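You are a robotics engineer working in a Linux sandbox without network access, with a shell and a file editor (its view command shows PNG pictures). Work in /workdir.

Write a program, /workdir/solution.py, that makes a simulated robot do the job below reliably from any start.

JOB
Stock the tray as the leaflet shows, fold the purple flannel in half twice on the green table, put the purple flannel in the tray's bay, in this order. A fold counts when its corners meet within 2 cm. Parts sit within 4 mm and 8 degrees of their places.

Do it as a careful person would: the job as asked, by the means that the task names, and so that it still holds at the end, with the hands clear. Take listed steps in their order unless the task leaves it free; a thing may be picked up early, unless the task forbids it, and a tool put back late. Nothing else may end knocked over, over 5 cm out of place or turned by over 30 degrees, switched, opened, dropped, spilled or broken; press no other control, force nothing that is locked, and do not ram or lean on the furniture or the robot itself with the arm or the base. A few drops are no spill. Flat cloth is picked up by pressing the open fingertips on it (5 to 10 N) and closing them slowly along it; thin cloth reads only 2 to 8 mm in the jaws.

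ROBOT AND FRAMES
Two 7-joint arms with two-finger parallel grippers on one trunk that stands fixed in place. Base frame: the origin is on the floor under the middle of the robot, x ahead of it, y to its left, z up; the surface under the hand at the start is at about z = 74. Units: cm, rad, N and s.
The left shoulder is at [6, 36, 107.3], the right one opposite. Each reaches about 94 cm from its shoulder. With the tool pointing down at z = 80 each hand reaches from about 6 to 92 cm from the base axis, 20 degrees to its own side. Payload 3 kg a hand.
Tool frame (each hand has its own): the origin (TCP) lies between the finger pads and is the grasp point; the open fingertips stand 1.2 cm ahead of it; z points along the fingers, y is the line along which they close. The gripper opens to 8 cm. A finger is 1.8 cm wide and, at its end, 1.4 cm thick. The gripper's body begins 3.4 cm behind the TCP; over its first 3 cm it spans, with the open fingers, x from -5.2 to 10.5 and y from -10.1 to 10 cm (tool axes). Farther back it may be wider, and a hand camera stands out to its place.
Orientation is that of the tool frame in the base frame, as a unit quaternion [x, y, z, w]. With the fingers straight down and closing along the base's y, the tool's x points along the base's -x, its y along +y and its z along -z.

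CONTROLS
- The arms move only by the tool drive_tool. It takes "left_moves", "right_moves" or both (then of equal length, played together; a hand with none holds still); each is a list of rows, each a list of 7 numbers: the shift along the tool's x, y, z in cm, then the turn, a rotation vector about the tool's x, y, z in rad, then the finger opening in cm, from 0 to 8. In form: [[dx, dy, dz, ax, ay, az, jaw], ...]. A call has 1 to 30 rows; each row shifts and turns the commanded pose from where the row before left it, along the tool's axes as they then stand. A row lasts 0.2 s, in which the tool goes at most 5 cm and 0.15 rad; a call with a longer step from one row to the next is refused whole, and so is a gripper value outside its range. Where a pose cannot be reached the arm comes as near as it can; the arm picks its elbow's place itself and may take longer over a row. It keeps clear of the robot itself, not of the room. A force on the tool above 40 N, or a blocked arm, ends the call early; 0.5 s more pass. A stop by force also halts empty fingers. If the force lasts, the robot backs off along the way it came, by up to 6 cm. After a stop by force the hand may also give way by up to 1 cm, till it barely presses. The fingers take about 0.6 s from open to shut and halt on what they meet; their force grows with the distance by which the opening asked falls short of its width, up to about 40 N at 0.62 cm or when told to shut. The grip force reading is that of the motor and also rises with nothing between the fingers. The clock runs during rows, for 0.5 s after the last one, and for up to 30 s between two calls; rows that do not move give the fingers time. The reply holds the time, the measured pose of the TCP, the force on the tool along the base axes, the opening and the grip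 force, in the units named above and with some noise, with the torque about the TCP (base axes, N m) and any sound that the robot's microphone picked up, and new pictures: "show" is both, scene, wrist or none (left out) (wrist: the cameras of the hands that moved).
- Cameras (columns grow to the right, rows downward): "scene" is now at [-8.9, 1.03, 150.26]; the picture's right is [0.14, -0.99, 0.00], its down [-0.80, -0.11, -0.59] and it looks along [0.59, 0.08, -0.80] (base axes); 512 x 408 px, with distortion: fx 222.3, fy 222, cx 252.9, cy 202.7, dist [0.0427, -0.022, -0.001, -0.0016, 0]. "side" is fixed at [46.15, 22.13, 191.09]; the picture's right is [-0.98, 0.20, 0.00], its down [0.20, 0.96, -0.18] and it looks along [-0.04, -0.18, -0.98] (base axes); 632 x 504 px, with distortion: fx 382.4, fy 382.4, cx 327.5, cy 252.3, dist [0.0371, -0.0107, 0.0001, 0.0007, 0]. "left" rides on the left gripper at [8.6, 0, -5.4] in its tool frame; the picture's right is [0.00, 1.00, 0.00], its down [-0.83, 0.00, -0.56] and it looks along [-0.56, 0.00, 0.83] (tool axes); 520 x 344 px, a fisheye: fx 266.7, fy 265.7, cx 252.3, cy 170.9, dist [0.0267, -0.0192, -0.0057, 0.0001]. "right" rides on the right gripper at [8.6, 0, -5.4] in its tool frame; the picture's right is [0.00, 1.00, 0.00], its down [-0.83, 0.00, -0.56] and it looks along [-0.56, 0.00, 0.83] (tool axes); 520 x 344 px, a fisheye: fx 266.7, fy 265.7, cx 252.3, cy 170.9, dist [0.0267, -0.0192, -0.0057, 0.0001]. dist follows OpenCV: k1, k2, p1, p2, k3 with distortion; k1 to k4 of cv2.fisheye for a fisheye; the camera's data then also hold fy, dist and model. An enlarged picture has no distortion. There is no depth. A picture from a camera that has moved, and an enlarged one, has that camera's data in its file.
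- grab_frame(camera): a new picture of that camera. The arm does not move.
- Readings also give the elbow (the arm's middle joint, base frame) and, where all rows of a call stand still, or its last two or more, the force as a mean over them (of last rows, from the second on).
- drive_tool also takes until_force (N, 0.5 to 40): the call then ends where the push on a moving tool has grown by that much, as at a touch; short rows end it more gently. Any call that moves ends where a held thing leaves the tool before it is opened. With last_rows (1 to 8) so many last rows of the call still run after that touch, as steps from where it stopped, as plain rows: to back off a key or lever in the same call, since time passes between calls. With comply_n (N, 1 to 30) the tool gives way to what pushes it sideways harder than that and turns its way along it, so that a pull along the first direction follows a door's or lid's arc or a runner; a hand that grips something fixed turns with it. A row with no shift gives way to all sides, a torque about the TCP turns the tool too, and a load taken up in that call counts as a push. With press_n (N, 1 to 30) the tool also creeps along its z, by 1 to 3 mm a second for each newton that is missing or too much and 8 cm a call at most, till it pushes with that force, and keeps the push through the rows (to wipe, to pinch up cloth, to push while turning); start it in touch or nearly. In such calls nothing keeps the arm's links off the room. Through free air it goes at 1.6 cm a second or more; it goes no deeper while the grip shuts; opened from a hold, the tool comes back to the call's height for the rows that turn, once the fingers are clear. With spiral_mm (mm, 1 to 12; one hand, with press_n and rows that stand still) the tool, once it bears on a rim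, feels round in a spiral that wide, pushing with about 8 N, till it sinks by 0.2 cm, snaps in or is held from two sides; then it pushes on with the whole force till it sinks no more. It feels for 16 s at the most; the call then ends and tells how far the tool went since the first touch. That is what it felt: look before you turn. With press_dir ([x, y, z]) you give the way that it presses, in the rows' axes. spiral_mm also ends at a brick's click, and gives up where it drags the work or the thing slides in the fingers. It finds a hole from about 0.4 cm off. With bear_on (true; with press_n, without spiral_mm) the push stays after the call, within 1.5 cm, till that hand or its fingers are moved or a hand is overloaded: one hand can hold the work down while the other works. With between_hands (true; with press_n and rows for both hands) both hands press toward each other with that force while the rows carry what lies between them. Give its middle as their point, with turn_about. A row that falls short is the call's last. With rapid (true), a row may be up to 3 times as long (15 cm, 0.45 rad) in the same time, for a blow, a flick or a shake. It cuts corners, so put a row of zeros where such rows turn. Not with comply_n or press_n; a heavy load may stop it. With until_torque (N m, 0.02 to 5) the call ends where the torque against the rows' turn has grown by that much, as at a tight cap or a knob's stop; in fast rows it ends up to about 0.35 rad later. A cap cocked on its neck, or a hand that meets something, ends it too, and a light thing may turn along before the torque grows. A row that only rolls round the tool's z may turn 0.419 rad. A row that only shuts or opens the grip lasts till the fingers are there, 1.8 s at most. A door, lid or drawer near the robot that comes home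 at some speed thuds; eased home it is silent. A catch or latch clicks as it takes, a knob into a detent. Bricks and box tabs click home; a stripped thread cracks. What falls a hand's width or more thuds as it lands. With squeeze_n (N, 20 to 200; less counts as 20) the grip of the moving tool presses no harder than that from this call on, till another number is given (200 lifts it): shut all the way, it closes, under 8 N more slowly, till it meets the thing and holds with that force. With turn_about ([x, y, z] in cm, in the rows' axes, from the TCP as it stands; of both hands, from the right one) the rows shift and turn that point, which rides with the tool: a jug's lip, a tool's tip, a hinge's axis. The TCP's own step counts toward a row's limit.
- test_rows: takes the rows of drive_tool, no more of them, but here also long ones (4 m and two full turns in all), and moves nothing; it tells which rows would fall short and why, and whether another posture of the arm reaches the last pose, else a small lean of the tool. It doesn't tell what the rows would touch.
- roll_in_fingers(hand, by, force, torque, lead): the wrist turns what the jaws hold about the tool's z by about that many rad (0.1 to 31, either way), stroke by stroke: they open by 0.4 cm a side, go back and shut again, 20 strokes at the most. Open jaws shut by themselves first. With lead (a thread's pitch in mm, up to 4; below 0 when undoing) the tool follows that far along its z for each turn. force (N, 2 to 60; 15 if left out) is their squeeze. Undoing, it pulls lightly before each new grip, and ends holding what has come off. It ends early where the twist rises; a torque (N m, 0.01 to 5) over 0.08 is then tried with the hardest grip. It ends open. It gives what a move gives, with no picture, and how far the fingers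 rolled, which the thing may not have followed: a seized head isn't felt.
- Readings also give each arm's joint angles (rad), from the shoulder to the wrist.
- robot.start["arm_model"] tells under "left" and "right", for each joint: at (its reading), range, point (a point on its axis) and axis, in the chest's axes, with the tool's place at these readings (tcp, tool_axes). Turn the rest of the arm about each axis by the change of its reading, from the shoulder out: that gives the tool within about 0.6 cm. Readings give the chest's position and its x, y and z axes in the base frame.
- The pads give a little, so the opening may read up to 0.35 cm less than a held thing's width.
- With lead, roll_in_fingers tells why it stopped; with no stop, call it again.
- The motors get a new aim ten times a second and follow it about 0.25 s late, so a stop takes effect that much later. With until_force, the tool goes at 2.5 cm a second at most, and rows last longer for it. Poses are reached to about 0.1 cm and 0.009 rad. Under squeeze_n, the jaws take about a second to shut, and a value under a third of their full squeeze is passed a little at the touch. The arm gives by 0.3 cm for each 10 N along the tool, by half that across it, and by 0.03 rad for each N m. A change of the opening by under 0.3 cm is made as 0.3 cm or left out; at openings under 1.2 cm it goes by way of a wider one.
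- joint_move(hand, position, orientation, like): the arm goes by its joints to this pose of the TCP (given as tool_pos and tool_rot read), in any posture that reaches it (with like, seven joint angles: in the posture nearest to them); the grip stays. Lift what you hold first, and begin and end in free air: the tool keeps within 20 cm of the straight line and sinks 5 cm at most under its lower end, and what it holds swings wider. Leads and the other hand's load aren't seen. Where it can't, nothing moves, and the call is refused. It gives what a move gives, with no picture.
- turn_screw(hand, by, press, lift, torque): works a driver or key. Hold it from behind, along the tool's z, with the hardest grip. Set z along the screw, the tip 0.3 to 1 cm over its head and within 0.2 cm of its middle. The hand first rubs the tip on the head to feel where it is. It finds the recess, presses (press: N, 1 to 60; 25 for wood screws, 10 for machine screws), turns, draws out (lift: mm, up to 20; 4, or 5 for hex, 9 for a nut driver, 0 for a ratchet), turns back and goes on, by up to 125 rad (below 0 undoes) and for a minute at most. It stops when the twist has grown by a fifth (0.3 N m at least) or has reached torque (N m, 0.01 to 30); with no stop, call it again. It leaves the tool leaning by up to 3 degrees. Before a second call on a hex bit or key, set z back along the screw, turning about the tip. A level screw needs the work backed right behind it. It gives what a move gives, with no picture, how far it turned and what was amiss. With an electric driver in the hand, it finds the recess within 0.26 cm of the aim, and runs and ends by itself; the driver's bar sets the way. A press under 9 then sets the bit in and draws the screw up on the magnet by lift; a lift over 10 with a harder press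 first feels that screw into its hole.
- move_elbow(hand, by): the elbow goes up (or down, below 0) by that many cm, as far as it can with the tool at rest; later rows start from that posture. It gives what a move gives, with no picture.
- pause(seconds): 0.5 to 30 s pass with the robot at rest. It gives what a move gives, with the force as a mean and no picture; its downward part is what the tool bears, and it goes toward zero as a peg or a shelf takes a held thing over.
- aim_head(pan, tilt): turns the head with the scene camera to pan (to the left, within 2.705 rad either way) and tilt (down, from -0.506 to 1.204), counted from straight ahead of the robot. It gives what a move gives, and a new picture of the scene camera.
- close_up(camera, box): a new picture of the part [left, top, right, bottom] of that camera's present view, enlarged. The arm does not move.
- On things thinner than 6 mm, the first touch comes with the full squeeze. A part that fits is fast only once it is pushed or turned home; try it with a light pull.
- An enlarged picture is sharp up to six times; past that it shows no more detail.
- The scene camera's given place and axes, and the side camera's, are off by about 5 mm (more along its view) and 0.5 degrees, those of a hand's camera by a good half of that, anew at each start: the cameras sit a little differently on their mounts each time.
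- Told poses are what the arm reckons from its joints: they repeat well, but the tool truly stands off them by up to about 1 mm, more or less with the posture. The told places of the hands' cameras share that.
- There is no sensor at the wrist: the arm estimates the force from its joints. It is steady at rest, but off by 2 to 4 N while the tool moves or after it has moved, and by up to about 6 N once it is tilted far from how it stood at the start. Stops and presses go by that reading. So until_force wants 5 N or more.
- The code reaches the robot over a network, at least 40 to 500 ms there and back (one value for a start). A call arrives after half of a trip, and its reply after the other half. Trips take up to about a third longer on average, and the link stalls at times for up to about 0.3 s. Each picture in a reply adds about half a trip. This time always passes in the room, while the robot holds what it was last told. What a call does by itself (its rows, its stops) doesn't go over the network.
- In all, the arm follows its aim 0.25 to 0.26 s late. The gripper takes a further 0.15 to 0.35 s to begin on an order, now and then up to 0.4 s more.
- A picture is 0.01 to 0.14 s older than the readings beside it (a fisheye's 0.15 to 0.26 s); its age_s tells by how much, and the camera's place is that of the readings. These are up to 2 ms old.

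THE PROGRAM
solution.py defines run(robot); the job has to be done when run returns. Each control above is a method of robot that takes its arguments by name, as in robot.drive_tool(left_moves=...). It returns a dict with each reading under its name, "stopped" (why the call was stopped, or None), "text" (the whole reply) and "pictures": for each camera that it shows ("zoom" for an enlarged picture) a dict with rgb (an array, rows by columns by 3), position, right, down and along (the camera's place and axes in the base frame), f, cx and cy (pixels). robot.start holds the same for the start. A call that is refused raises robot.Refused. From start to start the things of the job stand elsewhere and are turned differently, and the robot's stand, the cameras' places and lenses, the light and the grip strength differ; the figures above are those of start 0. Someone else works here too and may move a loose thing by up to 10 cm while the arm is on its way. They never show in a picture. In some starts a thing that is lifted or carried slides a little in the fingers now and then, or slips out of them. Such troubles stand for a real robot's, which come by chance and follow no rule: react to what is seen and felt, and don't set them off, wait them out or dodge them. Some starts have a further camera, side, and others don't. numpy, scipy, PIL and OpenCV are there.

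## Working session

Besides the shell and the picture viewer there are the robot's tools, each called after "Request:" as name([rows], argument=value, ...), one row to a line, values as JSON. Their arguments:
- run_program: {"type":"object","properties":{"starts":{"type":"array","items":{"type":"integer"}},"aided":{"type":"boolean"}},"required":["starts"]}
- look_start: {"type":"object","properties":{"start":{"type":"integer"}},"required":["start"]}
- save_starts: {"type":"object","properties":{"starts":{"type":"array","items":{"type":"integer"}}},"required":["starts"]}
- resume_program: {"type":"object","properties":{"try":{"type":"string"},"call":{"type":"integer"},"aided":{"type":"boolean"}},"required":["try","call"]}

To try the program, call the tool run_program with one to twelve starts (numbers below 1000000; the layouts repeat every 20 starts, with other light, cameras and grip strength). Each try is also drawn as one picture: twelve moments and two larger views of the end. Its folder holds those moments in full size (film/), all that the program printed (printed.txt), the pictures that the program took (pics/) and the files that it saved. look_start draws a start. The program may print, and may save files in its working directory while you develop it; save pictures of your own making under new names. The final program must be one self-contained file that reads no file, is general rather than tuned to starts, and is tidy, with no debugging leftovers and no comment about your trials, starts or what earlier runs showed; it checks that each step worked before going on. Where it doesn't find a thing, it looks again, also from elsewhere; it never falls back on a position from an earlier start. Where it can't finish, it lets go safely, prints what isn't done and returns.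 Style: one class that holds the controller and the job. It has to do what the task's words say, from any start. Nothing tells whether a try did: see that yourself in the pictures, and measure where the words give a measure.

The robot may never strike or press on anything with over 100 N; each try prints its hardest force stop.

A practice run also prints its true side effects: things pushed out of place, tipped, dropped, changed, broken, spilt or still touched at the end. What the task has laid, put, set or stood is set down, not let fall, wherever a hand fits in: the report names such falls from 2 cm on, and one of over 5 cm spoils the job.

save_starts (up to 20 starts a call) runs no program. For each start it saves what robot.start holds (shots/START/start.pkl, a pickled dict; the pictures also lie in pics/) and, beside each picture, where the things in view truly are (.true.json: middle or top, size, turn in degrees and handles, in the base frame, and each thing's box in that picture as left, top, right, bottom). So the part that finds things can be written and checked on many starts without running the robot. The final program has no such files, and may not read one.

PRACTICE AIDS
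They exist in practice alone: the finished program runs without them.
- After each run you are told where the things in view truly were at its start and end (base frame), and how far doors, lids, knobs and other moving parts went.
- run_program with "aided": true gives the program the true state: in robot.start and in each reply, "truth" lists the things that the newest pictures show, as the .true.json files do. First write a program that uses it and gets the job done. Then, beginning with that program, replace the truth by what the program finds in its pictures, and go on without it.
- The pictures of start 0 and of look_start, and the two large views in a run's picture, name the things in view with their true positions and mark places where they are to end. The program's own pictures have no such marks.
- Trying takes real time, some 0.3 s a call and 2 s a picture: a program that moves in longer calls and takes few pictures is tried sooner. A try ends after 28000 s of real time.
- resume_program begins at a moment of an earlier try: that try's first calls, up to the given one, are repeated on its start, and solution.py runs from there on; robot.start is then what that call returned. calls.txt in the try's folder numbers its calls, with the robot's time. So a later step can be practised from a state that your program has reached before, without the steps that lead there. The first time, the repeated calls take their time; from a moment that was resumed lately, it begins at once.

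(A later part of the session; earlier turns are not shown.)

```bash
cd /workdir; cat src/d_cloth.py; cat src/e_main.py
```

```text
    # ------------------------------------------------------------ handling the flannel

    def see_flannel(self, hand):
        """The flannel's whole outline, seen from above by the hand; the head looks for it when it is lost."""
        for _ in range(5):
            if self.flannel is None:
                self.survey()
                outline = flannel_outline(self.scene)
                self.flannel = self.tray[:2, 3] + (0, -55) if outline is None else outline.middle
            view = self.look_down(hand, at(self.flannel, TABLE), 44 if self.folds else 53, above=5)
            outline = flannel_outline(view)
            cloth(self, view, 'see')  #DBG
            self.flannel = None if outline is None else outline.middle
            if outline is not None and outline.seen.mean() > 0.97:
                return outline
        raise LookupError('the flannel was not found')

    def holds_flannel(self, *hands):
        return all(self.gap(hand) > 0.12 for hand in hands)

    def stand_by(self):
        """Brings the left hand beside the tray, out of the right one's way, its arm stretched and its elbow up."""
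        if apart(self.tool('left'), WAITING)[0] > 2:
            self.travel('left', WAITING, 8)
        if abs(self.reading['left_joint angles'][2]) > 0.6:
            self.untangle('left', WAITING)

    def hover_over(self, hand, tip, inward, yaw, layers):
        """Brings the open hand over the place of a pinch; returns its view and the outline in it."""
        there = self.travel(hand, raised(pinch_pose(tip, inward, yaw, layers), 9), PINCHES[layers][1])
        view = self.look(hand)
        cloth(self, view, 'hover', centre=tip); log('    joints', hand, self.reading[hand + '_joint angles'])  #DBG
        return view, flannel_outline(view, TABLE + 0.3 * layers ** 0.5) if there else None

    def aim_at_corner(self, hand, corner, yaw):
        """A pinch of the corner as the hand sees it from close by, or None if it isn't there."""
        view, outline = self.hover_over(hand, corner.tip, corner.inward, yaw, 1)
        found = outline_corners(outline) + outline_flanks(outline) * int(corner.flaw >= FLANK) if outline else []
        for near in sorted(found, key=lambda near: near.flaw):
            if norm(near.tip - corner.tip) < 3 and near.inward @ corner.inward > 0.8:
                return SimpleNamespace(tip=near.tip, inward=near.inward, yaw=yaw, view=view)
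        return None

    def pinch(self, aims, layers):
        """Presses the fingers on the flannel's rim and shuts them slowly, the inner one staying where it is."""
        opening = PINCHES[layers][1]
        poses = {hand: pinch_pose(aim.tip, aim.inward, aim.yaw, layers) for hand, aim in aims.items()}
        if not self.drive({hand: [(raised(X, 2), opening)] for hand, X in poses.items()}, step=3, rest=2):
            return False
        if any(aim.view and flannel_moved(aim.view, self.look(hand), aim.tip) for hand, aim in aims.items()):
            return False
        self.drive({hand: [(X, opening)] for hand, X in poses.items()}, step=0.7)
        log('    press', *[self.reading[hand + '_ft_force'] for hand in aims])  #DBG
        for hand in aims:
            if self.reading[hand + '_ft_force'][2] > 12:
                poses[hand] = raised(poses[hand], 0.45)
        if any(self.reading[hand + '_ft_force'][2] > 12 for hand in aims):
            self.drive({hand: [(X, opening)] for hand, X in poses.items()}, step=0.7)
            log('    eased', *[self.reading[hand + '_ft_force'] for hand in aims])  #DBG
        self.drive({hand: [(pose(at(aims[hand].inward * (opening / 2 - 0.2) * part, 0)) @ X, opening * (1 - part))
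                           for part in np.linspace(0, 1, 9)[1:]] for hand, X in poses.items()}, rest=3)
        log('    pinch', layers, *[self.gap(hand) for hand in aims])  #DBG
        if self.holds_flannel(*aims):
            return True
        self.release({hand: aim.inward for hand, aim in aims.items()}, opening)
        return False

    def release(self, inwards, opening, still=1.0, rise=0.0):
        """Cracks the jaws, opens them slowly with the inner finger about still so that the rim unrolls, and lifts."""
        crack = max(self.gap(hand) for hand in inwards) + 0.9
        self.drive({hand: [(self.tool(hand), crack)] * 3 for hand in inwards})
        paths = {}
        for hand, inward in inwards.items():
            steps = [(pose(at(-inward * still * (opening - crack) / 2, rise) * part) @ self.tool(hand),
                      crack + (opening - crack) * part) for part in np.minimum(np.arange(1, 9) / 6, 1)]
            paths[hand] = steps + [(raised(steps[-1][0], 9), opening)]
        self.drive(paths, step=3)

    def drag_target(self, tip, inward):
        """A free place far out from a point of the rim, to which the right hand can draw it, and its worth."""
        places = grid(self.front + np.arange(19, 32, 3), np.arange(self.right + 8, self.tray_side() - 9)).reshape(-1, 2)
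        worth = np.minimum(norm(places - tip, axis=1), 48) * (1.2 - unit(places - tip) @ inward)
        worth -= 100 * (norm(places - SHOULDERS['right'][:2], axis=1) > 76) + 0.8 * abs(places[:, 0] - self.front - 22)
        return places[worth.argmax()], worth.max()

    def tray_side(self):
        """The y of the tray's right side."""
        return apply(self.tray, TRAY_SKIN)[:, 1].min()

    def drag(self, corner, lift=False, flip=False):
        """Draws a corner along the table, which rolls out what is folded under. A lift lets layers fall apart."""
        behind, shoulder = -corner.inward if flip else corner.inward, SHOULDERS['right'][:2]
        target = self.drag_target(corner.tip, behind)[0]
        bend = np.clip(corner.tip - 9 * behind, (self.front + 9, self.right + 6), (np.inf, self.tray_side() - 9))
        turn = wrap(heading(bend - target) - heading(behind))
        swing = turn - heading(target - shoulder) + heading(corner.tip - shoulder)
        yaw = heading(corner.tip - shoulder) + MID_ROLL['right'] - np.clip(swing, -90, 90) / 2
        aim = self.aim_at_corner('right', corner, yaw)
        self.dragged = corner
        if aim is None or not self.pinch({'right': aim}, 1):
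            return
        start, turn = self.tool('right'), turn - swing + np.clip(swing, -90, 90)
        poses = [within_reach('right', at((1 - t) ** 2 * start[:2, 3] + 2 * t * (1 - t) * bend + t ** 2 * target,
                                          TABLE + (3 if t < 1 else 2.4)),
                              yaw_and_lean(start)[0] + turn * min(1.5 * t, 1)) for t in np.linspace(0, 1, 13)]
        if lift:
            poses[:9] = map(raised, poses[:1] * 2 + poses[2:9], (8, 36, 33, 28, 23, 18, 13, 8, 4))
        log('  drag', corner.tip, 'flaw %.1f' % corner.flaw, 'to', target, 'turn %.0f' % turn, 'LIFT' * bool(lift), 'FLIP' * bool(flip))  #DBG
        self.move('right', poses, step=2.5)
        inward = self.tool('right')[:2, 1] * np.sign(start[:2, 1] @ aim.inward)
        self.dragged = SimpleNamespace(tip=self.tool('right')[:2, 3] - 3.5 * inward, inward=inward)
        self.flannel = self.tool('right')[:2, 3] + 15 * unit(bend - target)
        self.release({'right': inward}, 4.5)

    def take_edge(self, edges):
        """Pinches the ends of the first edge that both hands get at; None if there is none, else whether they hold."""
        obstacles = self.obstacles()
        for edge in edges:
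            ends = dict(zip(('right', 'left'), sorted(edge, key=lambda corner: corner.tip[1])))
            across = heading(ends['right'].tip - ends['left'].tip)
            yaws = {'left': across, 'right': across + 180}
            poses = {hand: pinch_pose(end.tip, end.inward, yaws[hand], 1) for hand, end in ends.items()}
            if side_by_side(poses) and all(self.strain(hand, X, 4.5, obstacles, 0.6) < np.inf
                                           for hand, X in poses.items()):
                aims = {}
                for hand, end in ends.items():
                    aims[hand] = self.aim_at_corner(hand, end, yaws[hand])
                    if aims[hand] is None:
                        return False
                return self.pinch(aims, 1)
        return None

    def spread_step(self, outline):
        """Folds the flannel if it lies flat, lays it out by an edge if it lies mostly open, and else drags it."""
        corners = outline_corners(outline)
        edges = flannel_edges(outline, corners) if outline.area > 0.7 * SIDE ** 2 else []
        flat = len(edges) == 4 and outline.area > 0.935 * SIDE ** 2
        self.idle = self.idle + 1 if outline.area < self.area + 45 else 0
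        smooth, self.laid, self.area = flat or self.laid, False, outline.area
        if self.idle % 4 < 3:
            held = self.take_edge(sorted(edges, key=lambda edge: smooth and edge[0].inward[0] + edge[1].inward[0] < 0))
            if held:
                self.lay_out(smooth)
            if held is not None:
                return

        def promise(corner):
            again = norm(corner.tip - self.dragged.tip) < 4
            same_way = abs(corner.inward @ self.dragged.inward) * (self.idle > 0 and not flat)
            sides = sum(end is corner for edge in edges for end in edge)
            return (self.drag_target(corner.tip, corner.inward)[1] / 25 - corner.flaw - 3 * again - 4 * same_way
                    + 2.2 * sides + self.random.random() * (1 + self.idle / 2))

        self.stand_by()
        for corner in sorted(corners + outline_flanks(outline), key=promise, reverse=True):
            X = pinch_pose(corner.tip, corner.inward, 45, 1)
            if self.strain('right', X, 4.5, self.obstacles(), 0.5) < np.inf:
                lift = self.idle % 3 == 2 and outline.area < 0.7 * SIDE ** 2
                return self.drag(corner, lift, lift and self.idle % 2 == 0)

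    def carry_edge(self, stages, **options):
        """Moves both hands through stages (middle, yaw of the fold, span, turn of the jaws toward the diagonals)."""
        paths = {hand: [(within_reach(hand, middle + at(side * width / 2 * bearing(yaw + 90), 0),
                                      yaw - side * (90 + turn)), 0.0) for middle, yaw, width, turn in stages]
                 for hand, side in (('left', 1), ('right', -1))}
        return self.drive(paths, **options) and self.holds_flannel('left', 'right')

    def lay_out(self, fold):
        """Lifts the flannel by the two held corners, lays it flat away from the robot and, if asked, folds it back."""
        near, y = max(self.front + 5, 37), self.tray_side() - 5 - SIDE / 2
        left, right = self.tool('left')[:3, 3], self.tool('right')[:3, 3]
        middle, yaw, width = (left + right) / 2, heading(left - right) - 90, norm(left - right)
        turn = wrap(yaw - 90 - yaw_and_lean(self.tool('left'))[0])
        fold = bool(fold and turn > 0)
        top = at(np.maximum((middle[:2] + self.flannel) / 2, (near + 3, -np.inf)), TABLE + 32)
        hang = np.array([near - 1.5, y, TABLE + 32])
        rising = [(middle + 6 * UP, yaw, width, turn)]
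        rising += [(middle + 6 * UP + (top - middle - 6 * UP) * t, yaw * (1 - t / 2), SPAN, turn * (1 - t))
                   for t in (0.25, 0.5, 0.75, 1)]
        rising += [(top + (hang - top) * t, yaw * (1 - t) / 2, SPAN, 0) for t in (0.5, 1)]
        obstacles = self.obstacles()
        laying = [(np.array([near + x, y, TABLE + z]), 0, SPAN, 0)
                  for x, z in ((-1.5, 28.5), (2.5, 25), (13.5, 15), (19, 10), (22, 7.3), (24.5, 5), (27.5, 3.5))
                  if x < 15 or self.strain('left', within_reach('left', (near + x, y + SPAN / 2, TABLE + z), -90),
                                           0, obstacles, 1) < np.inf]
        arc = [(np.array([near + x, y, TABLE + z]), 0, SPAN, turn) for x, z, turn in
               ((24.5, 7, 0), (20, 9, 10), (15, 8.5, 30), (10, 7, 45)) if near + x < laying[-1][0][0]]
        self.flannel = np.array([near + 12, y])
        if not (self.carry_edge(rising, step=2.5, rest=8) and self.carry_edge(laying + arc * fold, step=1.8, rest=2)):
            return self.abandon('left', 'right')
        tips = fold and self.lying_corners({'left': (near, y + SIDE / 2), 'right': (near, y - SIDE / 2)})
        if not tips:
            log('  LAY FLAT', fold)  #DBG
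            self.laid = self.carry_edge(arc[::-1] * fold + [laying[-1][:3] + (-45,)], step=1.8, rest=2) and not fold
            return self.release({'left': bearing(-135), 'right': bearing(135)}, 4.5)
        self.finish_fold(tips)

    def finish_fold(self, tips):
        """Lays the two held corners on the two that lie at tips."""
        for back, height in ((2, 2.2), (0, 0)):
            across = unit(tips['left'] - tips['right'])
            along = across[::-1] * (1, -1)
            end = at((tips['left'] + tips['right']) / 2 + (2.2 + back) * along + 0.7 * across, TABLE + 2.8 + height)
            if not self.carry_edge([(end, heading(along), SPAN + 0.7, 45)], step=1.5, rest=2):
                return self.abandon('left', 'right')
            for hand, side in (('left', 1), ('right', -1)) if back else ():
                view = self.look(hand)
                tip = fit_corner(flannel_outline(view), tips[hand], (along, -side * across), (5, 5))
                log('    servo', hand, None if tip is None else tip - tips[hand]); cloth(self, view, 'servo', centre=tips[hand], marks=[] if tip is None else [tip])  #DBG
                tips[hand] = tips[hand] if tip is None else tip
        log('    end', end, tips)  #DBG
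        self.release({'left': unit(along - across), 'right': unit(along + across)}, 5)
        self.folds, self.fold_yaw, self.flannel = 1, heading(along), end[:2] + 4.5 * along

    def lying_corners(self, expected):
        """The two corners that lie on the table, if each hand sees its own flat and they are a side apart."""
        tips = {}
        for hand, place in expected.items():
            view = self.look(hand)
            cloth(self, view, 'lying', centre=np.array(place))  #DBG
            outline = flannel_outline(view)
            corners = [corner for corner in (outline_corners(outline) if outline else [])
                       if corner.flaw < 2.8 and norm(corner.tip - place) < 7 and corner.inward[0] > 0.3]
            if not corners:
                return None
            tips[hand] = min(corners, key=lambda corner: corner.flaw).tip
        return tips if abs(norm(tips['left'] - tips['right']) - SIDE) < 1.6 else None

    def abandon(self, *hands):
        """Lays what the hands still hold on the table, drawing it out as it sinks, and lets go."""
        log('  ABANDON', [self.gap(hand) for hand in hands])  #DBG
        holding = [hand for hand in hands if self.holds_flannel(hand)]
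        for hand in set(hands) - set(holding):
            self.park(hand)
        if holding:
            middle = np.mean([self.tool(hand)[:3, 3] for hand in holding], axis=0)
            end = np.array([self.front + 22, self.tray_side() - (22 if len(holding) > 1 else 8), TABLE + 3])
            if holding == ['right']:
                end[1] = self.right + 20
            self.drive({hand: [(within_reach(hand, self.tool(hand)[:3, 3] + end - middle,
                                             yaw_and_lean(self.tool(hand))[0]), 0.0)] for hand in holding}, step=2)
            self.release({hand: np.zeros(2) for hand in holding}, 4.5)
        self.folds, self.flannel = 0, None

    def second_fold(self, box):
        """Takes the right end of the folded flannel by its middle and lays it on the left end."""
        along, across = box.axes
        first, last = (box.middle - box.size[0] / 2 * along + side * box.size[1] / 2 * across for side in (-1, 1))
        yaw = heading(along)
        view, outline = self.hover_over('right', first + SIDE / 4 * along, across, yaw, 2)
        first = outline and fit_corner(outline, first, (along, across), (12, 6))
        if first is None:
            return
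        aim = SimpleNamespace(tip=first + SIDE / 4 * along, inward=across, yaw=yaw, view=view)
        if not self.pinch({'right': aim}, 2):
            return
        start = self.tool('right')[:2, 3]
        end = last + SIDE / 4 * along - 3.3 * across
        poses = [hand_pose(at(start + (end - start) * (1 - np.cos(np.pi * t)) / 2,
                              TABLE + 2.3 + 1.5 * t + 7 * np.sin(np.pi * t)), yaw, (7 - 26 * t) * across)
                 for t in np.linspace(0, 1, 13)[1:]]
        if self.move('right', poses[:-1], step=2, rest=2):
            view = self.look('right')
            found = fit_corner(flannel_outline(view, TABLE + 0.4), last, (along, -across), (8, 5))
            log('    servo', None if found is None else found - last); cloth(self, view, 'servo2', centre=last, marks=[] if found is None else [found])  #DBG
            shift = np.zeros(2) if found is None else found - last
            if self.move('right', [pose(at(shift, 0)) @ poses[-1]], step=1.5, rest=2):
                self.folds, self.flannel = 2, box.middle + SIDE / 4 * across
                log('    end', self.tool('right')[:3, 3], 'first', first, 'last', last + shift)  #DBG
        self.release({'right': -across}, 6, rise=1.0)

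    def put_in_bay(self, box):
        """Takes the packet by the side where its four layers are loose and lays it in the middle of the bay."""
        along, across = box.axes
        yaw, corner = heading(-across), box.middle - box.size[0] / 2 * along + box.size[1] / 2 * across
        self.park('right')
        view, outline = self.hover_over('left', corner - box.size[1] / 2 * across, along, yaw, 4)
        corner = outline and fit_corner(outline, corner, (along, -across), (12, 12))
        if corner is None:
            return
        aim = SimpleNamespace(tip=corner - box.size[1] / 2 * across, inward=along, yaw=yaw, view=view)
        if not self.pinch({'left': aim}, 4):
            return
        start, bay = self.tool('left'), self.tray @ standing(BAY, 0, 0)
        lifted = [pose((0, 0, 3)) @ start, within_reach('left', at(start[:2, 3] + 8 * along, TABLE + 18), yaw)]
        laying = [within_reach('left', apply(bay, (x, 0, z)), heading(-bay[:2, 1]))
                  for x, z in ((7, 18), (7, 13.5), (3, 10), (-2.5, 4.5), (-2.8, 3.5))]
        if self.move('left', lifted + laying[:1], step=2, rest=4) and self.move('left', laying[1:], step=1.5, rest=2):
            self.fold_yaw = heading(bay[:2, 0])
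        self.flannel = self.tool('left')[:2, 3] + 3 * bay[:2, 0]
        self.release({'left': bay[:2, 0]}, 6, still=0.5)

    def in_bay(self, outline):
        inside = apply(inv(self.tray), at(outline.points, 0))[:, :2] - BAY
        return (abs(inside) < 10.6).all()

    def fold_and_store(self):
        """Looks at the flannel and takes the next step that its state calls for, until it lies folded in the bay."""
        self.front, self.right = find_table(self.scene)
        self.calibrate_hand('right', (-3, -9, DECK), ((55, 22, 0), (20, 24, 0), (90, 32, 0), (60, 36, -12)))
        hand = 'right'
        for _ in range(LIMIT):
            if hand == 'right':
                self.stand_by()
            outline = self.see_flannel(hand)
            box = flannel_box(outline, self.fold_yaw)
            log('state', self.folds, 't', self.reading['t'], 'area %.0f' % outline.area, box.size, 'fill %.2f' % box.fill)  #DBG
            if self.folds and (abs(box.size - (SIDE / 2 + 0.7, SIDE / self.folds + 0.7)).max() > 2 or box.fill < 0.88):
                self.folds = 0
            if self.folds == 2 and self.in_bay(outline):
                return True
            if self.folds == 2:
                self.put_in_bay(box)
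            elif self.folds == 1:
                self.second_fold(box)
            else:
                self.spread_step(outline)
            hand = 'left' if apart(self.tool('right'), PARKED['right'])[0] < 2 and self.folds == 2 else 'right'
        return False

    def do(self):
        self.stock_tray()
        self.park()
        self.look('scene'); final(self)  #DBG


def run(robot):
    WelcomeTrayJob(robot).do()
```

```bash
cd /workdir; cat m_exp.py; cat src/z_debug.py; cat src/a2_cloth.py; cat src/b_plan.py; cat build.py
```

```text
    def truth(self, hand='right'):
        view = self.look(hand); cloth(self, view, 'exp')
        return np.array(TRUTH['purple flannel']['own_corners'])

    def exp_carry(self, k, last):
        rng = self.rng
        outline = self.see_flannel('left'); C = np.array(TRUTH['purple flannel']['own_corners'])
        box = flannel_box(outline, self.fold_yaw); along, across = box.axes
        if abs(box.size - 16).max() > 3: return False
        corner = box.middle - box.size[0] / 2 * along + box.size[1] / 2 * across
        mode = 'near3' if last else rng.choice(['near3', 'near5', 'near11', 'far', 'spine']); rise = 1.2
        w, d = box.size[1], box.size[0]
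        tip, inward = {'near3': (corner - 3 * across, along), 'near5': (corner - 5 * across, along), 'near11': (corner - 11 * across, along),
                       'far': (corner + d * along - w / 2 * across, -along), 'spine': (corner + d / 2 * along - w * across, across)}[mode]
        yaw = heading(-across) if mode != 'spine' else heading(along)
        view, _ = self.hover_over('left', tip, inward, yaw, 4)
        if not self.pinch({'left': SimpleNamespace(tip=tip, inward=inward, yaw=yaw, view=view)}, 4): return True
        start = self.tool('left'); gap = self.gap('left'); p0 = start[:2, 3]
        far = {'near3': corner + 15.5 * (along - across), 'near5': corner + 15.5 * along - 12 * across, 'near11': corner + 15.5 * along - 3 * across}.get(mode, p0 + 11 * inward)
        way = unit(far - p0); L = max(norm(far - p0), 13)
        turn = -heading(along); R = pose(turn=(0, 0, turn))[:2, :2]
        goal = (self.tray[:2, 3] + BAY + (-7.8, 8.3) if last else self.home) + R @ (p0 - corner); way2 = R @ way; zf = 0.6 * last
        yaw = yaw_and_lean(start)[0]
        lifted = [raised(start, 2), within_reach('left', at(p0 + 0.35 * L * way, TABLE + 0.6 * L), yaw), within_reach('left', at(p0 + 0.8 * L * way, TABLE + L + 6), yaw)]
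        laying = [within_reach('left', at(goal + x * L * way2, TABLE + zf + z), yaw + turn) for x, z in ((0.9, L + 6), (0.9, L + 1.5), (0.6, 0.68 * L + 1.5), (0.25, 0.35 * L + 1.5), (0, 3.6))]
        self.move('left', lifted + laying[:1], step=2, rest=4); H = self.truth('left') - self.tool('left')[:3, 3]
        self.move('left', laying[1:], step=1.5, rest=2); f = self.reading['left_ft_force']; B = self.truth('left')
        self.release({'left': R @ inward}, 6.5, still=0.7, rise=rise + 0.6 * last)
        E = self.truth('left')
        def spread(C): return norm(C[:, None, :2] - C[None, :, :2], axis=-1).max()
        o = np.argsort(C[:, 2])
        log('CARRY', k, mode, 'gap', gap, 'before %.2f hang %.2f laid %.2f after %.2f' % (spread(C), norm(H[:, None] - H[None], axis=-1).max(), spread(B), spread(E)), 'land', E[:, :2].mean(0) - (goal - R @ (p0 - corner)), 'moves', *((E - E.mean(0))[o, :2] - (C - C.mean(0))[o, :2] @ R.T).round(1), 'F', f[2])
        self.fold_yaw = 0; self.flannel = goal + 5 * way2
        return True

    def exp_wipe(self):
        outline = self.see_flannel('left'); C = np.array(TRUTH['purple flannel']['own_corners']); o = np.argsort(C[:, 2])
        box = flannel_box(outline, self.fold_yaw); along, across = box.axes
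        if abs(box.size - 16).max() > 3: return
        p = C[o[3], :2] + 3.5 * (along - across); d = C[o[:3], :2].mean(0) - C[o[3], :2]; d = 1.5 * unit(d); z = self.rng.choice([2.3, 2.8])
        self.travel('left', hand_pose(at(p, TABLE + 8), -90), 0.5)
        self.move('left', [hand_pose(at(p, TABLE + z), -90)], step=1, rest=2); f = self.reading['left_ft_force']; B = self.truth('left')
        self.move('left', [hand_pose(at(p + d, TABLE + z), -90)], step=0.4, rest=2)
        self.move('left', [hand_pose(at(p + d, TABLE + 10), -90)], step=1.5, rest=2); E = self.truth('left')
        log('WIPE', z, 'F', f, 'd', d, 'press', *(B - C)[o].round(1), 'moves', *(E - C)[o].round(1))

    def put_in_bay(self, box):
        self.park('right'); self.home = np.array([max(self.front + 6, 38), self.tray_side() - 6])
        for k in range(4):
            if not self.exp_carry(k, False): break
        self.exp_wipe()
        self.exp_carry(9, True)
        self.see_flannel('left'); self.check_tray(); log('STOCKED', len(self.stocked), 't', self.reading['t']); self.park(); self.look('scene'); final(self)
        raise StopIteration

    def do(self):
        self.set_up(); self.stock_tray(); self.check_tray(); self.stock_tray(); self.park(); self.scene = self.look('scene'); final(self)
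        self.rng = np.random.default_rng(int(self.scene.rgb.sum()))
        try: self.fold_and_store()
        except StopIteration: pass


def run(robot):
    WelcomeTrayJob(robot).do()


import pickle, os
np.set_printoptions(precision=2, suppress=True, linewidth=200)
LOG = open('log.txt', 'w'); TRUTH = {}; COUNT = [0]
NM = {'yellow': 'little yellow bottle', 'black': 'little black bottle', 'pink': 'little pink bottle', 'green': 'little green bottle', 'tumbler': 'blue tumbler', 'dish': 'soap dish', 'soap': 'guest soap', 'tray': 'welcome tray', 'cloth': 'purple flannel'}
def log(*a): print(*a, file=LOG, flush=True)
def note(job, reply):
    for t in reply.get('truth', []): TRUTH[t['name']] = t
def err(name, X):
    t = TRUTH.get(NM[name])
    if t is None or X is None: return '' if X is None else 'at %s' % X[:3, 3]
    m = apply(X, (0, 0, 1.4) if name == 'tray' else SHAPES[name].middle)
    a = heading(X[:, 0]) - t['yaw'] + (90 if name in BOTTLES else -90)
    return 'E%s y%.0f t%.0f/%d' % (m - t['centre'], 0 if name == 'tumbler' else wrap(a, 0, 360 if name in BOTTLES else 180), tilt_of(X), t['tilt'])
def dev(A, B):
    D = A @ inv(B); return '%s%s' % (D[:3, 3], np.degrees(Rotation.from_matrix(D[:3, :3]).as_rotvec()).round(0))
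def dump(job, view, name, X, **more):
    COUNT[0] += 1; pic = dict(view.picture); pic['rgb'] = cv2.imencode('.png', view.rgb)[1]
    log('      #%d' % COUNT[0]) if False else None
    pickle.dump(dict(picture=pic, mount=view.mount.copy(), boxes=view.boxes, name=name, X=X, parts=dict(job.parts), tray=job.tray, tool={h: job.tool(h) for h in SHOULDERS}, truth=dict(TRUTH), line=LOG.tell(), **more), open('d%03d.pkl' % COUNT[0], 'wb'))
def final(job):
    tr = TRUTH.get('welcome tray')
    if tr is None: return
    X = standing(tr['centre'], tr['yaw'] + 90)
    for n in SHAPES:
        t = TRUTH[NM[n]]; g = X @ inv(job.tray) @ job.goal(n)
        log('FINAL', n, apply(inv(g), t['centre']) - SHAPES[n].middle, 'yaw', t['yaw'] - tr['yaw'], 'tilt', t['tilt'])
_run = run
def run(robot):
    import traceback
    try: _run(robot)
    except Exception:
        log(traceback.format_exc()[-900:]); print('EXC')
LIMIT = 16
def cloth(job, view, tag, **more):
    t = TRUTH.get('purple flannel'); s = ''
    if t:
        C = np.array(t['own_corners']); s = 'open %s own %s' % (t.get('lies_open'), C.tolist())
        if tag == 'see' and job.folds:
            D = norm(C[:, None, :2] - C[None, :, :2], axis=-1)
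            s += ' GAP %.2f' % (D.max() if job.folds == 2 else np.sort(D, axis=1)[:, 1].max())
    log('  ' + tag, s); dump(job, view, 'cloth', None, **more)


def find_table(view):
    """The x of the table's front edge and the y of its right edge."""
    points = at(grid(np.arange(10, 90, 0.5), np.arange(-120, 0, 0.5)), TABLE)
    top = np.uint8(share(view, 'table', points) + share(view, 'flannel', points) > 0.08)
    top = cv2.morphologyEx(top, cv2.MORPH_OPEN, np.ones((7, 7), np.uint8))
    front = int(np.percentile(top[:, 140:].argmax(0), 30))
    right = int(np.median(top[front + 8:front + 34].argmax(1)))
    return points[front, right, :2]


def flannel_outline(view, z=TABLE + 0.3):
    """The flannel's silhouette on the level z, as points OUTLINE_STEP apart and whether each is a true edge."""
    def largest_patch(xs, ys):
        points = at(grid(xs, ys), z)
        pixels = project(view, points)
        purple = np.uint8(sample(view.colours['flannel'], pixels) * in_picture(view, pixels) > 0.5)
        purple = cv2.morphologyEx(purple, cv2.MORPH_CLOSE, np.ones((3, 3), np.uint8))
        contours = cv2.findContours(purple, cv2.RETR_EXTERNAL, cv2.CHAIN_APPROX_NONE)[0]
        contour = max(contours, key=cv2.contourArea, default=np.zeros((0, 1, 2), int))[:, 0]
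        return points[contour[:, 1], contour[:, 0], :2]

    rough = largest_patch(np.arange(10, 110, 0.5), np.arange(-110, 70, 0.5))
    if len(rough) < 30:
        return None
    edge = largest_patch(*[np.arange(low - 1.5, high + 1.5, 0.08) for low, high in zip(rough.min(0), rough.max(0))])
    edge = gaussian_filter1d(edge, 2, axis=0, mode='wrap')
    area = cv2.contourArea(np.float32(edge), oriented=True)
    edge = edge[::1 if area > 0 else -1]
    points, tangents = trace(edge, int(cv2.arcLength(np.float32(edge), True) / OUTLINE_STEP))
    beside = at(points + 0.4 * tangents[:, ::-1] * (1, -1), z)
    return SimpleNamespace(points=points, tangents=tangents, seen=in_sight(view, beside), area=abs(area),
                           middle=(points.min(0) + points.max(0)) / 2)


def line_through(points):
    """A point of the line that fits the points, its direction along them, and their largest distance from it."""
    middle = points.mean(0)
    way, across = np.linalg.svd(points - middle, full_matrices=False)[2]
    return middle, way * np.sign(way @ (points[-1] - points[0])), abs((points - middle) @ across).max()


def outline_corners(outline):
    """The outline's corners in its order. A corner of flat, single cloth has a flaw of about 1 or less."""
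    points, count = outline.points, len(outline.points)
    before, after = (unit(np.roll(points, way * round(2 / OUTLINE_STEP), axis=0) - points) for way in (1, -1))
    bend = ((before * after).sum(1) + 1) * (after[:, 0] * before[:, 1] > after[:, 1] * before[:, 0])
    corners = []
    for i in np.flatnonzero((bend > 0.35) & (bend == maximum_filter1d(bend, round(4 / OUTLINE_STEP), mode='wrap'))):
        sides = [(i + way * np.arange(round(0.7 / OUTLINE_STEP), round(5 / OUTLINE_STEP))) % count for way in (-1, 1)]
        sides = [side[np.logical_and.accumulate(outline.seen[side])] for side in sides]
        if min(map(len, sides)) * OUTLINE_STEP < 1.2:
            continue
        (a, u, wave_a), (b, v, wave_b) = (line_through(points[side]) for side in sides)
        angle = np.degrees(np.arccos(np.clip(u @ v, -1, 1)))
        if 35 < angle < 140:
            tip = a + u * np.linalg.solve(np.stack([u, -v], 1), b - a)[0]
            blunt = norm(points - tip, axis=1).min()
            corners.append(SimpleNamespace(
                index=i, tip=tip if blunt < 0.8 else points[i], inward=unit(u + v),
                flaw=abs(angle - 90) / 15 + blunt / 0.5 + (wave_a + wave_b) / 0.5))
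    return corners


def outline_flanks(outline):
    """The rim's farthest points in eight directions, which serve as corners where no real one will do."""
    ways = bearing(np.arange(0, 360, 45)).T
    return [SimpleNamespace(tip=outline.points[i], inward=-way, flaw=FLANK)
            for way, i in zip(ways, (outline.points @ ways.T).argmax(0)) if outline.seen[i]]


def flannel_edges(outline, corners):
    """Pairs of corners, best first, that a whole and fairly straight edge of the flannel joins."""
    pairs = []
    for a, b in itertools.permutations(corners, 2):
        length, chord = (b.index - a.index) % len(outline.points) * OUTLINE_STEP, norm(a.tip - b.tip)
        if abs(length - SIDE) < 2.5 and chord > 0.85 * SIDE and max(a.flaw, b.flaw) < 3.5:
            pairs.append((a.flaw + b.flaw + abs(length - SIDE) + (length - chord) / 2, a, b))
    return [pair[1:] for pair in sorted(pairs, key=lambda pair: pair[0])]


def fit_corner(outline, tip, sides, lengths=(9, 9)):
    """Fits a square corner that is expected at tip, its sides along the given directions; None if they don't show."""
    for reach in (2.2, 0.9):
        shift = np.zeros(2)
        for along, across, length in zip(sides, sides[::-1], lengths):
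            far, off = (outline.points - tip) @ along, (outline.points - tip) @ across
            side = outline.seen & (far > 0.6) & (far < length) & (abs(off) < reach)
            side &= (outline.tangents[:, ::-1] * (-1, 1)) @ across > 0.9
            if side.sum() * OUTLINE_STEP < 1.2:
                return None
            shift += np.median(off[side]) * across
        tip = tip + shift
    return tip


def flannel_box(outline, yaw):
    """The rectangle round the outline whose depth runs nearest to yaw, and how well the outline fills it."""
    along = bearing(wrap(cv2.minAreaRect(np.float32(outline.points))[2], yaw, 90))
    axes = np.array([along, along[::-1] * (-1, 1)])
    low, high = np.percentile(outline.points @ axes.T, (3, 97), axis=0)
    return SimpleNamespace(middle=(low + high) / 2 @ axes, axes=axes, size=high - low,
                           fill=outline.area / np.prod(high - low))


def flannel_moved(before, after, near):
    """Whether two views disagree on where the flannel lies about that place."""
    points = at(grid(span(8, 0.4), span(8, 0.4)) + near, TABLE + 0.4)
    seen = in_sight(before, points) & in_sight(after, points)
    changed = (share(before, 'flannel', points) > 0.5) != (share(after, 'flannel', points) > 0.5)
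    log('    changed %.2f' % ((changed & seen).sum() / seen.sum()))  #DBG
    return (changed & seen).sum() > 0.13 * seen.sum()


# ---------------------------------------------------------------- the robot's reach and grasps

SHOULDERS = {'left': np.array([6, 36, 107.3]), 'right': np.array([6, -36, 107.3])}
MID_ROLL = {'left': -45, 'right': 45}
PARKED = {'left': hand_pose((35, 65, 112), 0), 'right': hand_pose((35, -65, 112), 0)}
WAITING = hand_pose((61, 50, 96), -30)
OVER_PARTS = TABLE + 10
UPRIGHT = 8
TRIES = 9
HOVER = pose((0, 0, -7.5))
NUDGES = ((0, 0), (-0.13, 0), (0.13, 0), (0, 0), (0, 0.13), (0, -0.13), (-0.26, 0), (0.26, 0), (0, 0),
          (-0.15, 0.2), (-0.15, -0.2), (0.15, 0.2), (0.15, -0.2))


def wrist_roll(hand, X):
    """The hand's yaw, counted from the direction of the arm, within the last joint's range."""
    return wrap(yaw_and_lean(X)[0] - heading(X[:3, 3] - SHOULDERS[hand]), MID_ROLL[hand])


def reach_margin(hand, X):
    """How far the pose, and the way up from it, lie within the arm's reach; below zero if they don't."""
    arm = X[:3, 3] - 20.7 * X[:3, 2] - SHOULDERS[hand]
    wrist = arm - 8.8 * unit(np.cross(X[:3, 2], np.cross(UP, arm)))
    return min(norm((*wrist[:2], max(wrist[2], 0))) - 22, 70.3 - norm(wrist),
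               (150 - abs(wrist_roll(hand, X) - MID_ROLL[hand])) / 5)


def corners_of(boxes):
    return np.vstack([apply(X, list(itertools.product(*zip(low, high)))) for X, low, high in boxes])


def route(hand, start, end, height):
    """Poses from start to end: up to the height, round the shoulder with the wrist in its range, and down."""
    shoulder = SHOULDERS[hand][:2]
    ends = [np.array([norm(X[:2, 3] - shoulder), heading(X[:2, 3] - shoulder), max(X[2, 3], height),
                      wrist_roll(hand, X), *yaw_and_lean(X)[1]]) for X in (start, end)]
    count = int(max(apart(start, end)[0] / 4.2, abs(ends[1][1] + ends[1][3] - ends[0][1] - ends[0][3]) / 8)) + 2
    return [hand_pose(at(shoulder + radius * bearing(azimuth), z), azimuth + roll, lean)
            for radius, azimuth, z, roll, *lean in np.linspace(*ends, count)] + [end]


def grasp_family(point, yaws, width, opening, pitches, final=False):
    """Grasps as poses of the tool in the part's frame. Only final ones may take the part to its place."""
    return [SimpleNamespace(width=width, opening=opening, pitch=pitch, final=final and pitch == 0,
                            pose=hand_pose(point, yaw, pitch * bearing(yaw)) @ pose((0, 0, -0.4 * (abs(pitch) > 60))))
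            for yaw in yaws for pitch in pitches]


def hand_at(X, grasp):
    """The hand's pose for a grasp of the part at X. The jaws stay level and right a leaning part as they shut."""
    Y = X @ grasp.pose
    return Y @ pose(turn=(-np.degrees(np.arctan(Y[2, 1] / (Y[2, 2] - 1e-9))), 0, 0))


PITCHES = (0, -22, 22, 35, -68, -78, -90, 90)
GRASPS = {
    **dict.fromkeys(BOTTLES, grasp_family((0, 0, 5.3), range(0, 360, 10), 2.62, 4.2, PITCHES, True)
                    + [grasp for z in (1.3, 3.3, 5.3)
                       for grasp in grasp_family((0, 0, z), range(0, 360, 10), 2.62, 3.2, (-68, -90, 90, 115, -115, 65))]),
    'tumbler': grasp_family((0, 0, 6.5), range(0, 360, 15), 5.2, 7.0, PITCHES, True),
    'dish': (grasp_family((-3.57, 0, 2.15), (90, -90), 0.25, 2.2, (0,), True)
             + grasp_family((3.57, 0, 2.15), (90, -90), 0.25, 2.2, (0,), True)
             + grasp_family((-3.57, 0, 2.3), (90, -90), 0.25, 2.2, (-22, 22))
             + grasp_family((3.57, 0, 2.3), (90, -90), 0.25, 2.2, (-22, 22))
             + grasp_family((0, 0, 1.8), (0, 180), 4.95, 6.6, PITCHES[:4])),
    'soap': (grasp_family((0, 0, 2.9), (0, 180), 3.52, 5.2, (0,), True)
             + grasp_family((0, 0, 1.8), (0, 180), 3.52, 5.2, PITCHES[:4])
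             + grasp_family((0, 0, 1.8), (90, -90), 5.52, 7.2, PITCHES[:4])
             + grasp_family((0, 0, 1.2), (90, -90), 5.52, 7.2, (-68, -78, 55))),
}

# By the number of layers: how far in from the rim the inner finger lands, the opening, the roll and the TCP's height.
PINCHES = {1: (4.0, 4.5, 0, TABLE + 1.35), 2: (4.0, 4.7, 7, TABLE + 1.55), 4: (5.5, 6.3, 12, TABLE + 2.02)}
SPAN = 25.0


def pinch_pose(tip, inward, yaw, layers):
    """The pose in which the open fingers straddle the flannel's rim; they close along inward, looking about yaw."""
    bite, opening, roll, z = PINCHES[layers]
    return hand_pose(at(tip + (bite - opening / 2) * inward, z), wrap(heading(inward) + 90, yaw, 180), roll * inward)


def within_reach(hand, place, yaw, lean=(0, 0)):
    """The hand's pose there, leaning from or toward the shoulder as far as its reach needs."""
    outward = unit(np.array(place[:2]) - SHOULDERS[hand][:2])
    poses = [hand_pose(place, yaw, lean + extra * outward) for extra in sorted(range(-24, 29, 4), key=abs)]
    return max(poses, key=lambda X: min(reach_margin(hand, X), 1.5))


def side_by_side(poses):
    """Whether both arms get to their poses with ease, without one passing over the other hand or the chest."""
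    ways = {hand: X[:2, 3] - SHOULDERS[hand][:2] for hand, X in poses.items()}
    between = poses['left'][:2, 3] - poses['right'][:2, 3]
    return heading(ways['left']) > -61 and all(
        reach_margin(hand, poses[hand]) > 1.8 and (between @ bearing(heading(way) + 90) > 18 or side * between @ way < 0)
        for (hand, way), side in zip(sorted(ways.items()), (1, -1)))
import sys,re,glob
final='final' in sys.argv; main=[a for a in sys.argv[1:] if a.endswith('.py')]
F=['src/a_vision.py','src/a2_cloth.py','src/b_plan.py','src/c_job.py','src/d_cloth.py',main[0] if main else 'src/e_main.py']+([] if final else ['src/z_debug.py'])
import os
s=''.join(open(f).read() for f in F if os.path.exists(f))
if final: s=''.join(l for l in s.splitlines(True) if '#DBG' not in l)
open('solution.py','w').write(s);compile(s,'solution.py','exec');print(len(s.splitlines()),'lines')
```

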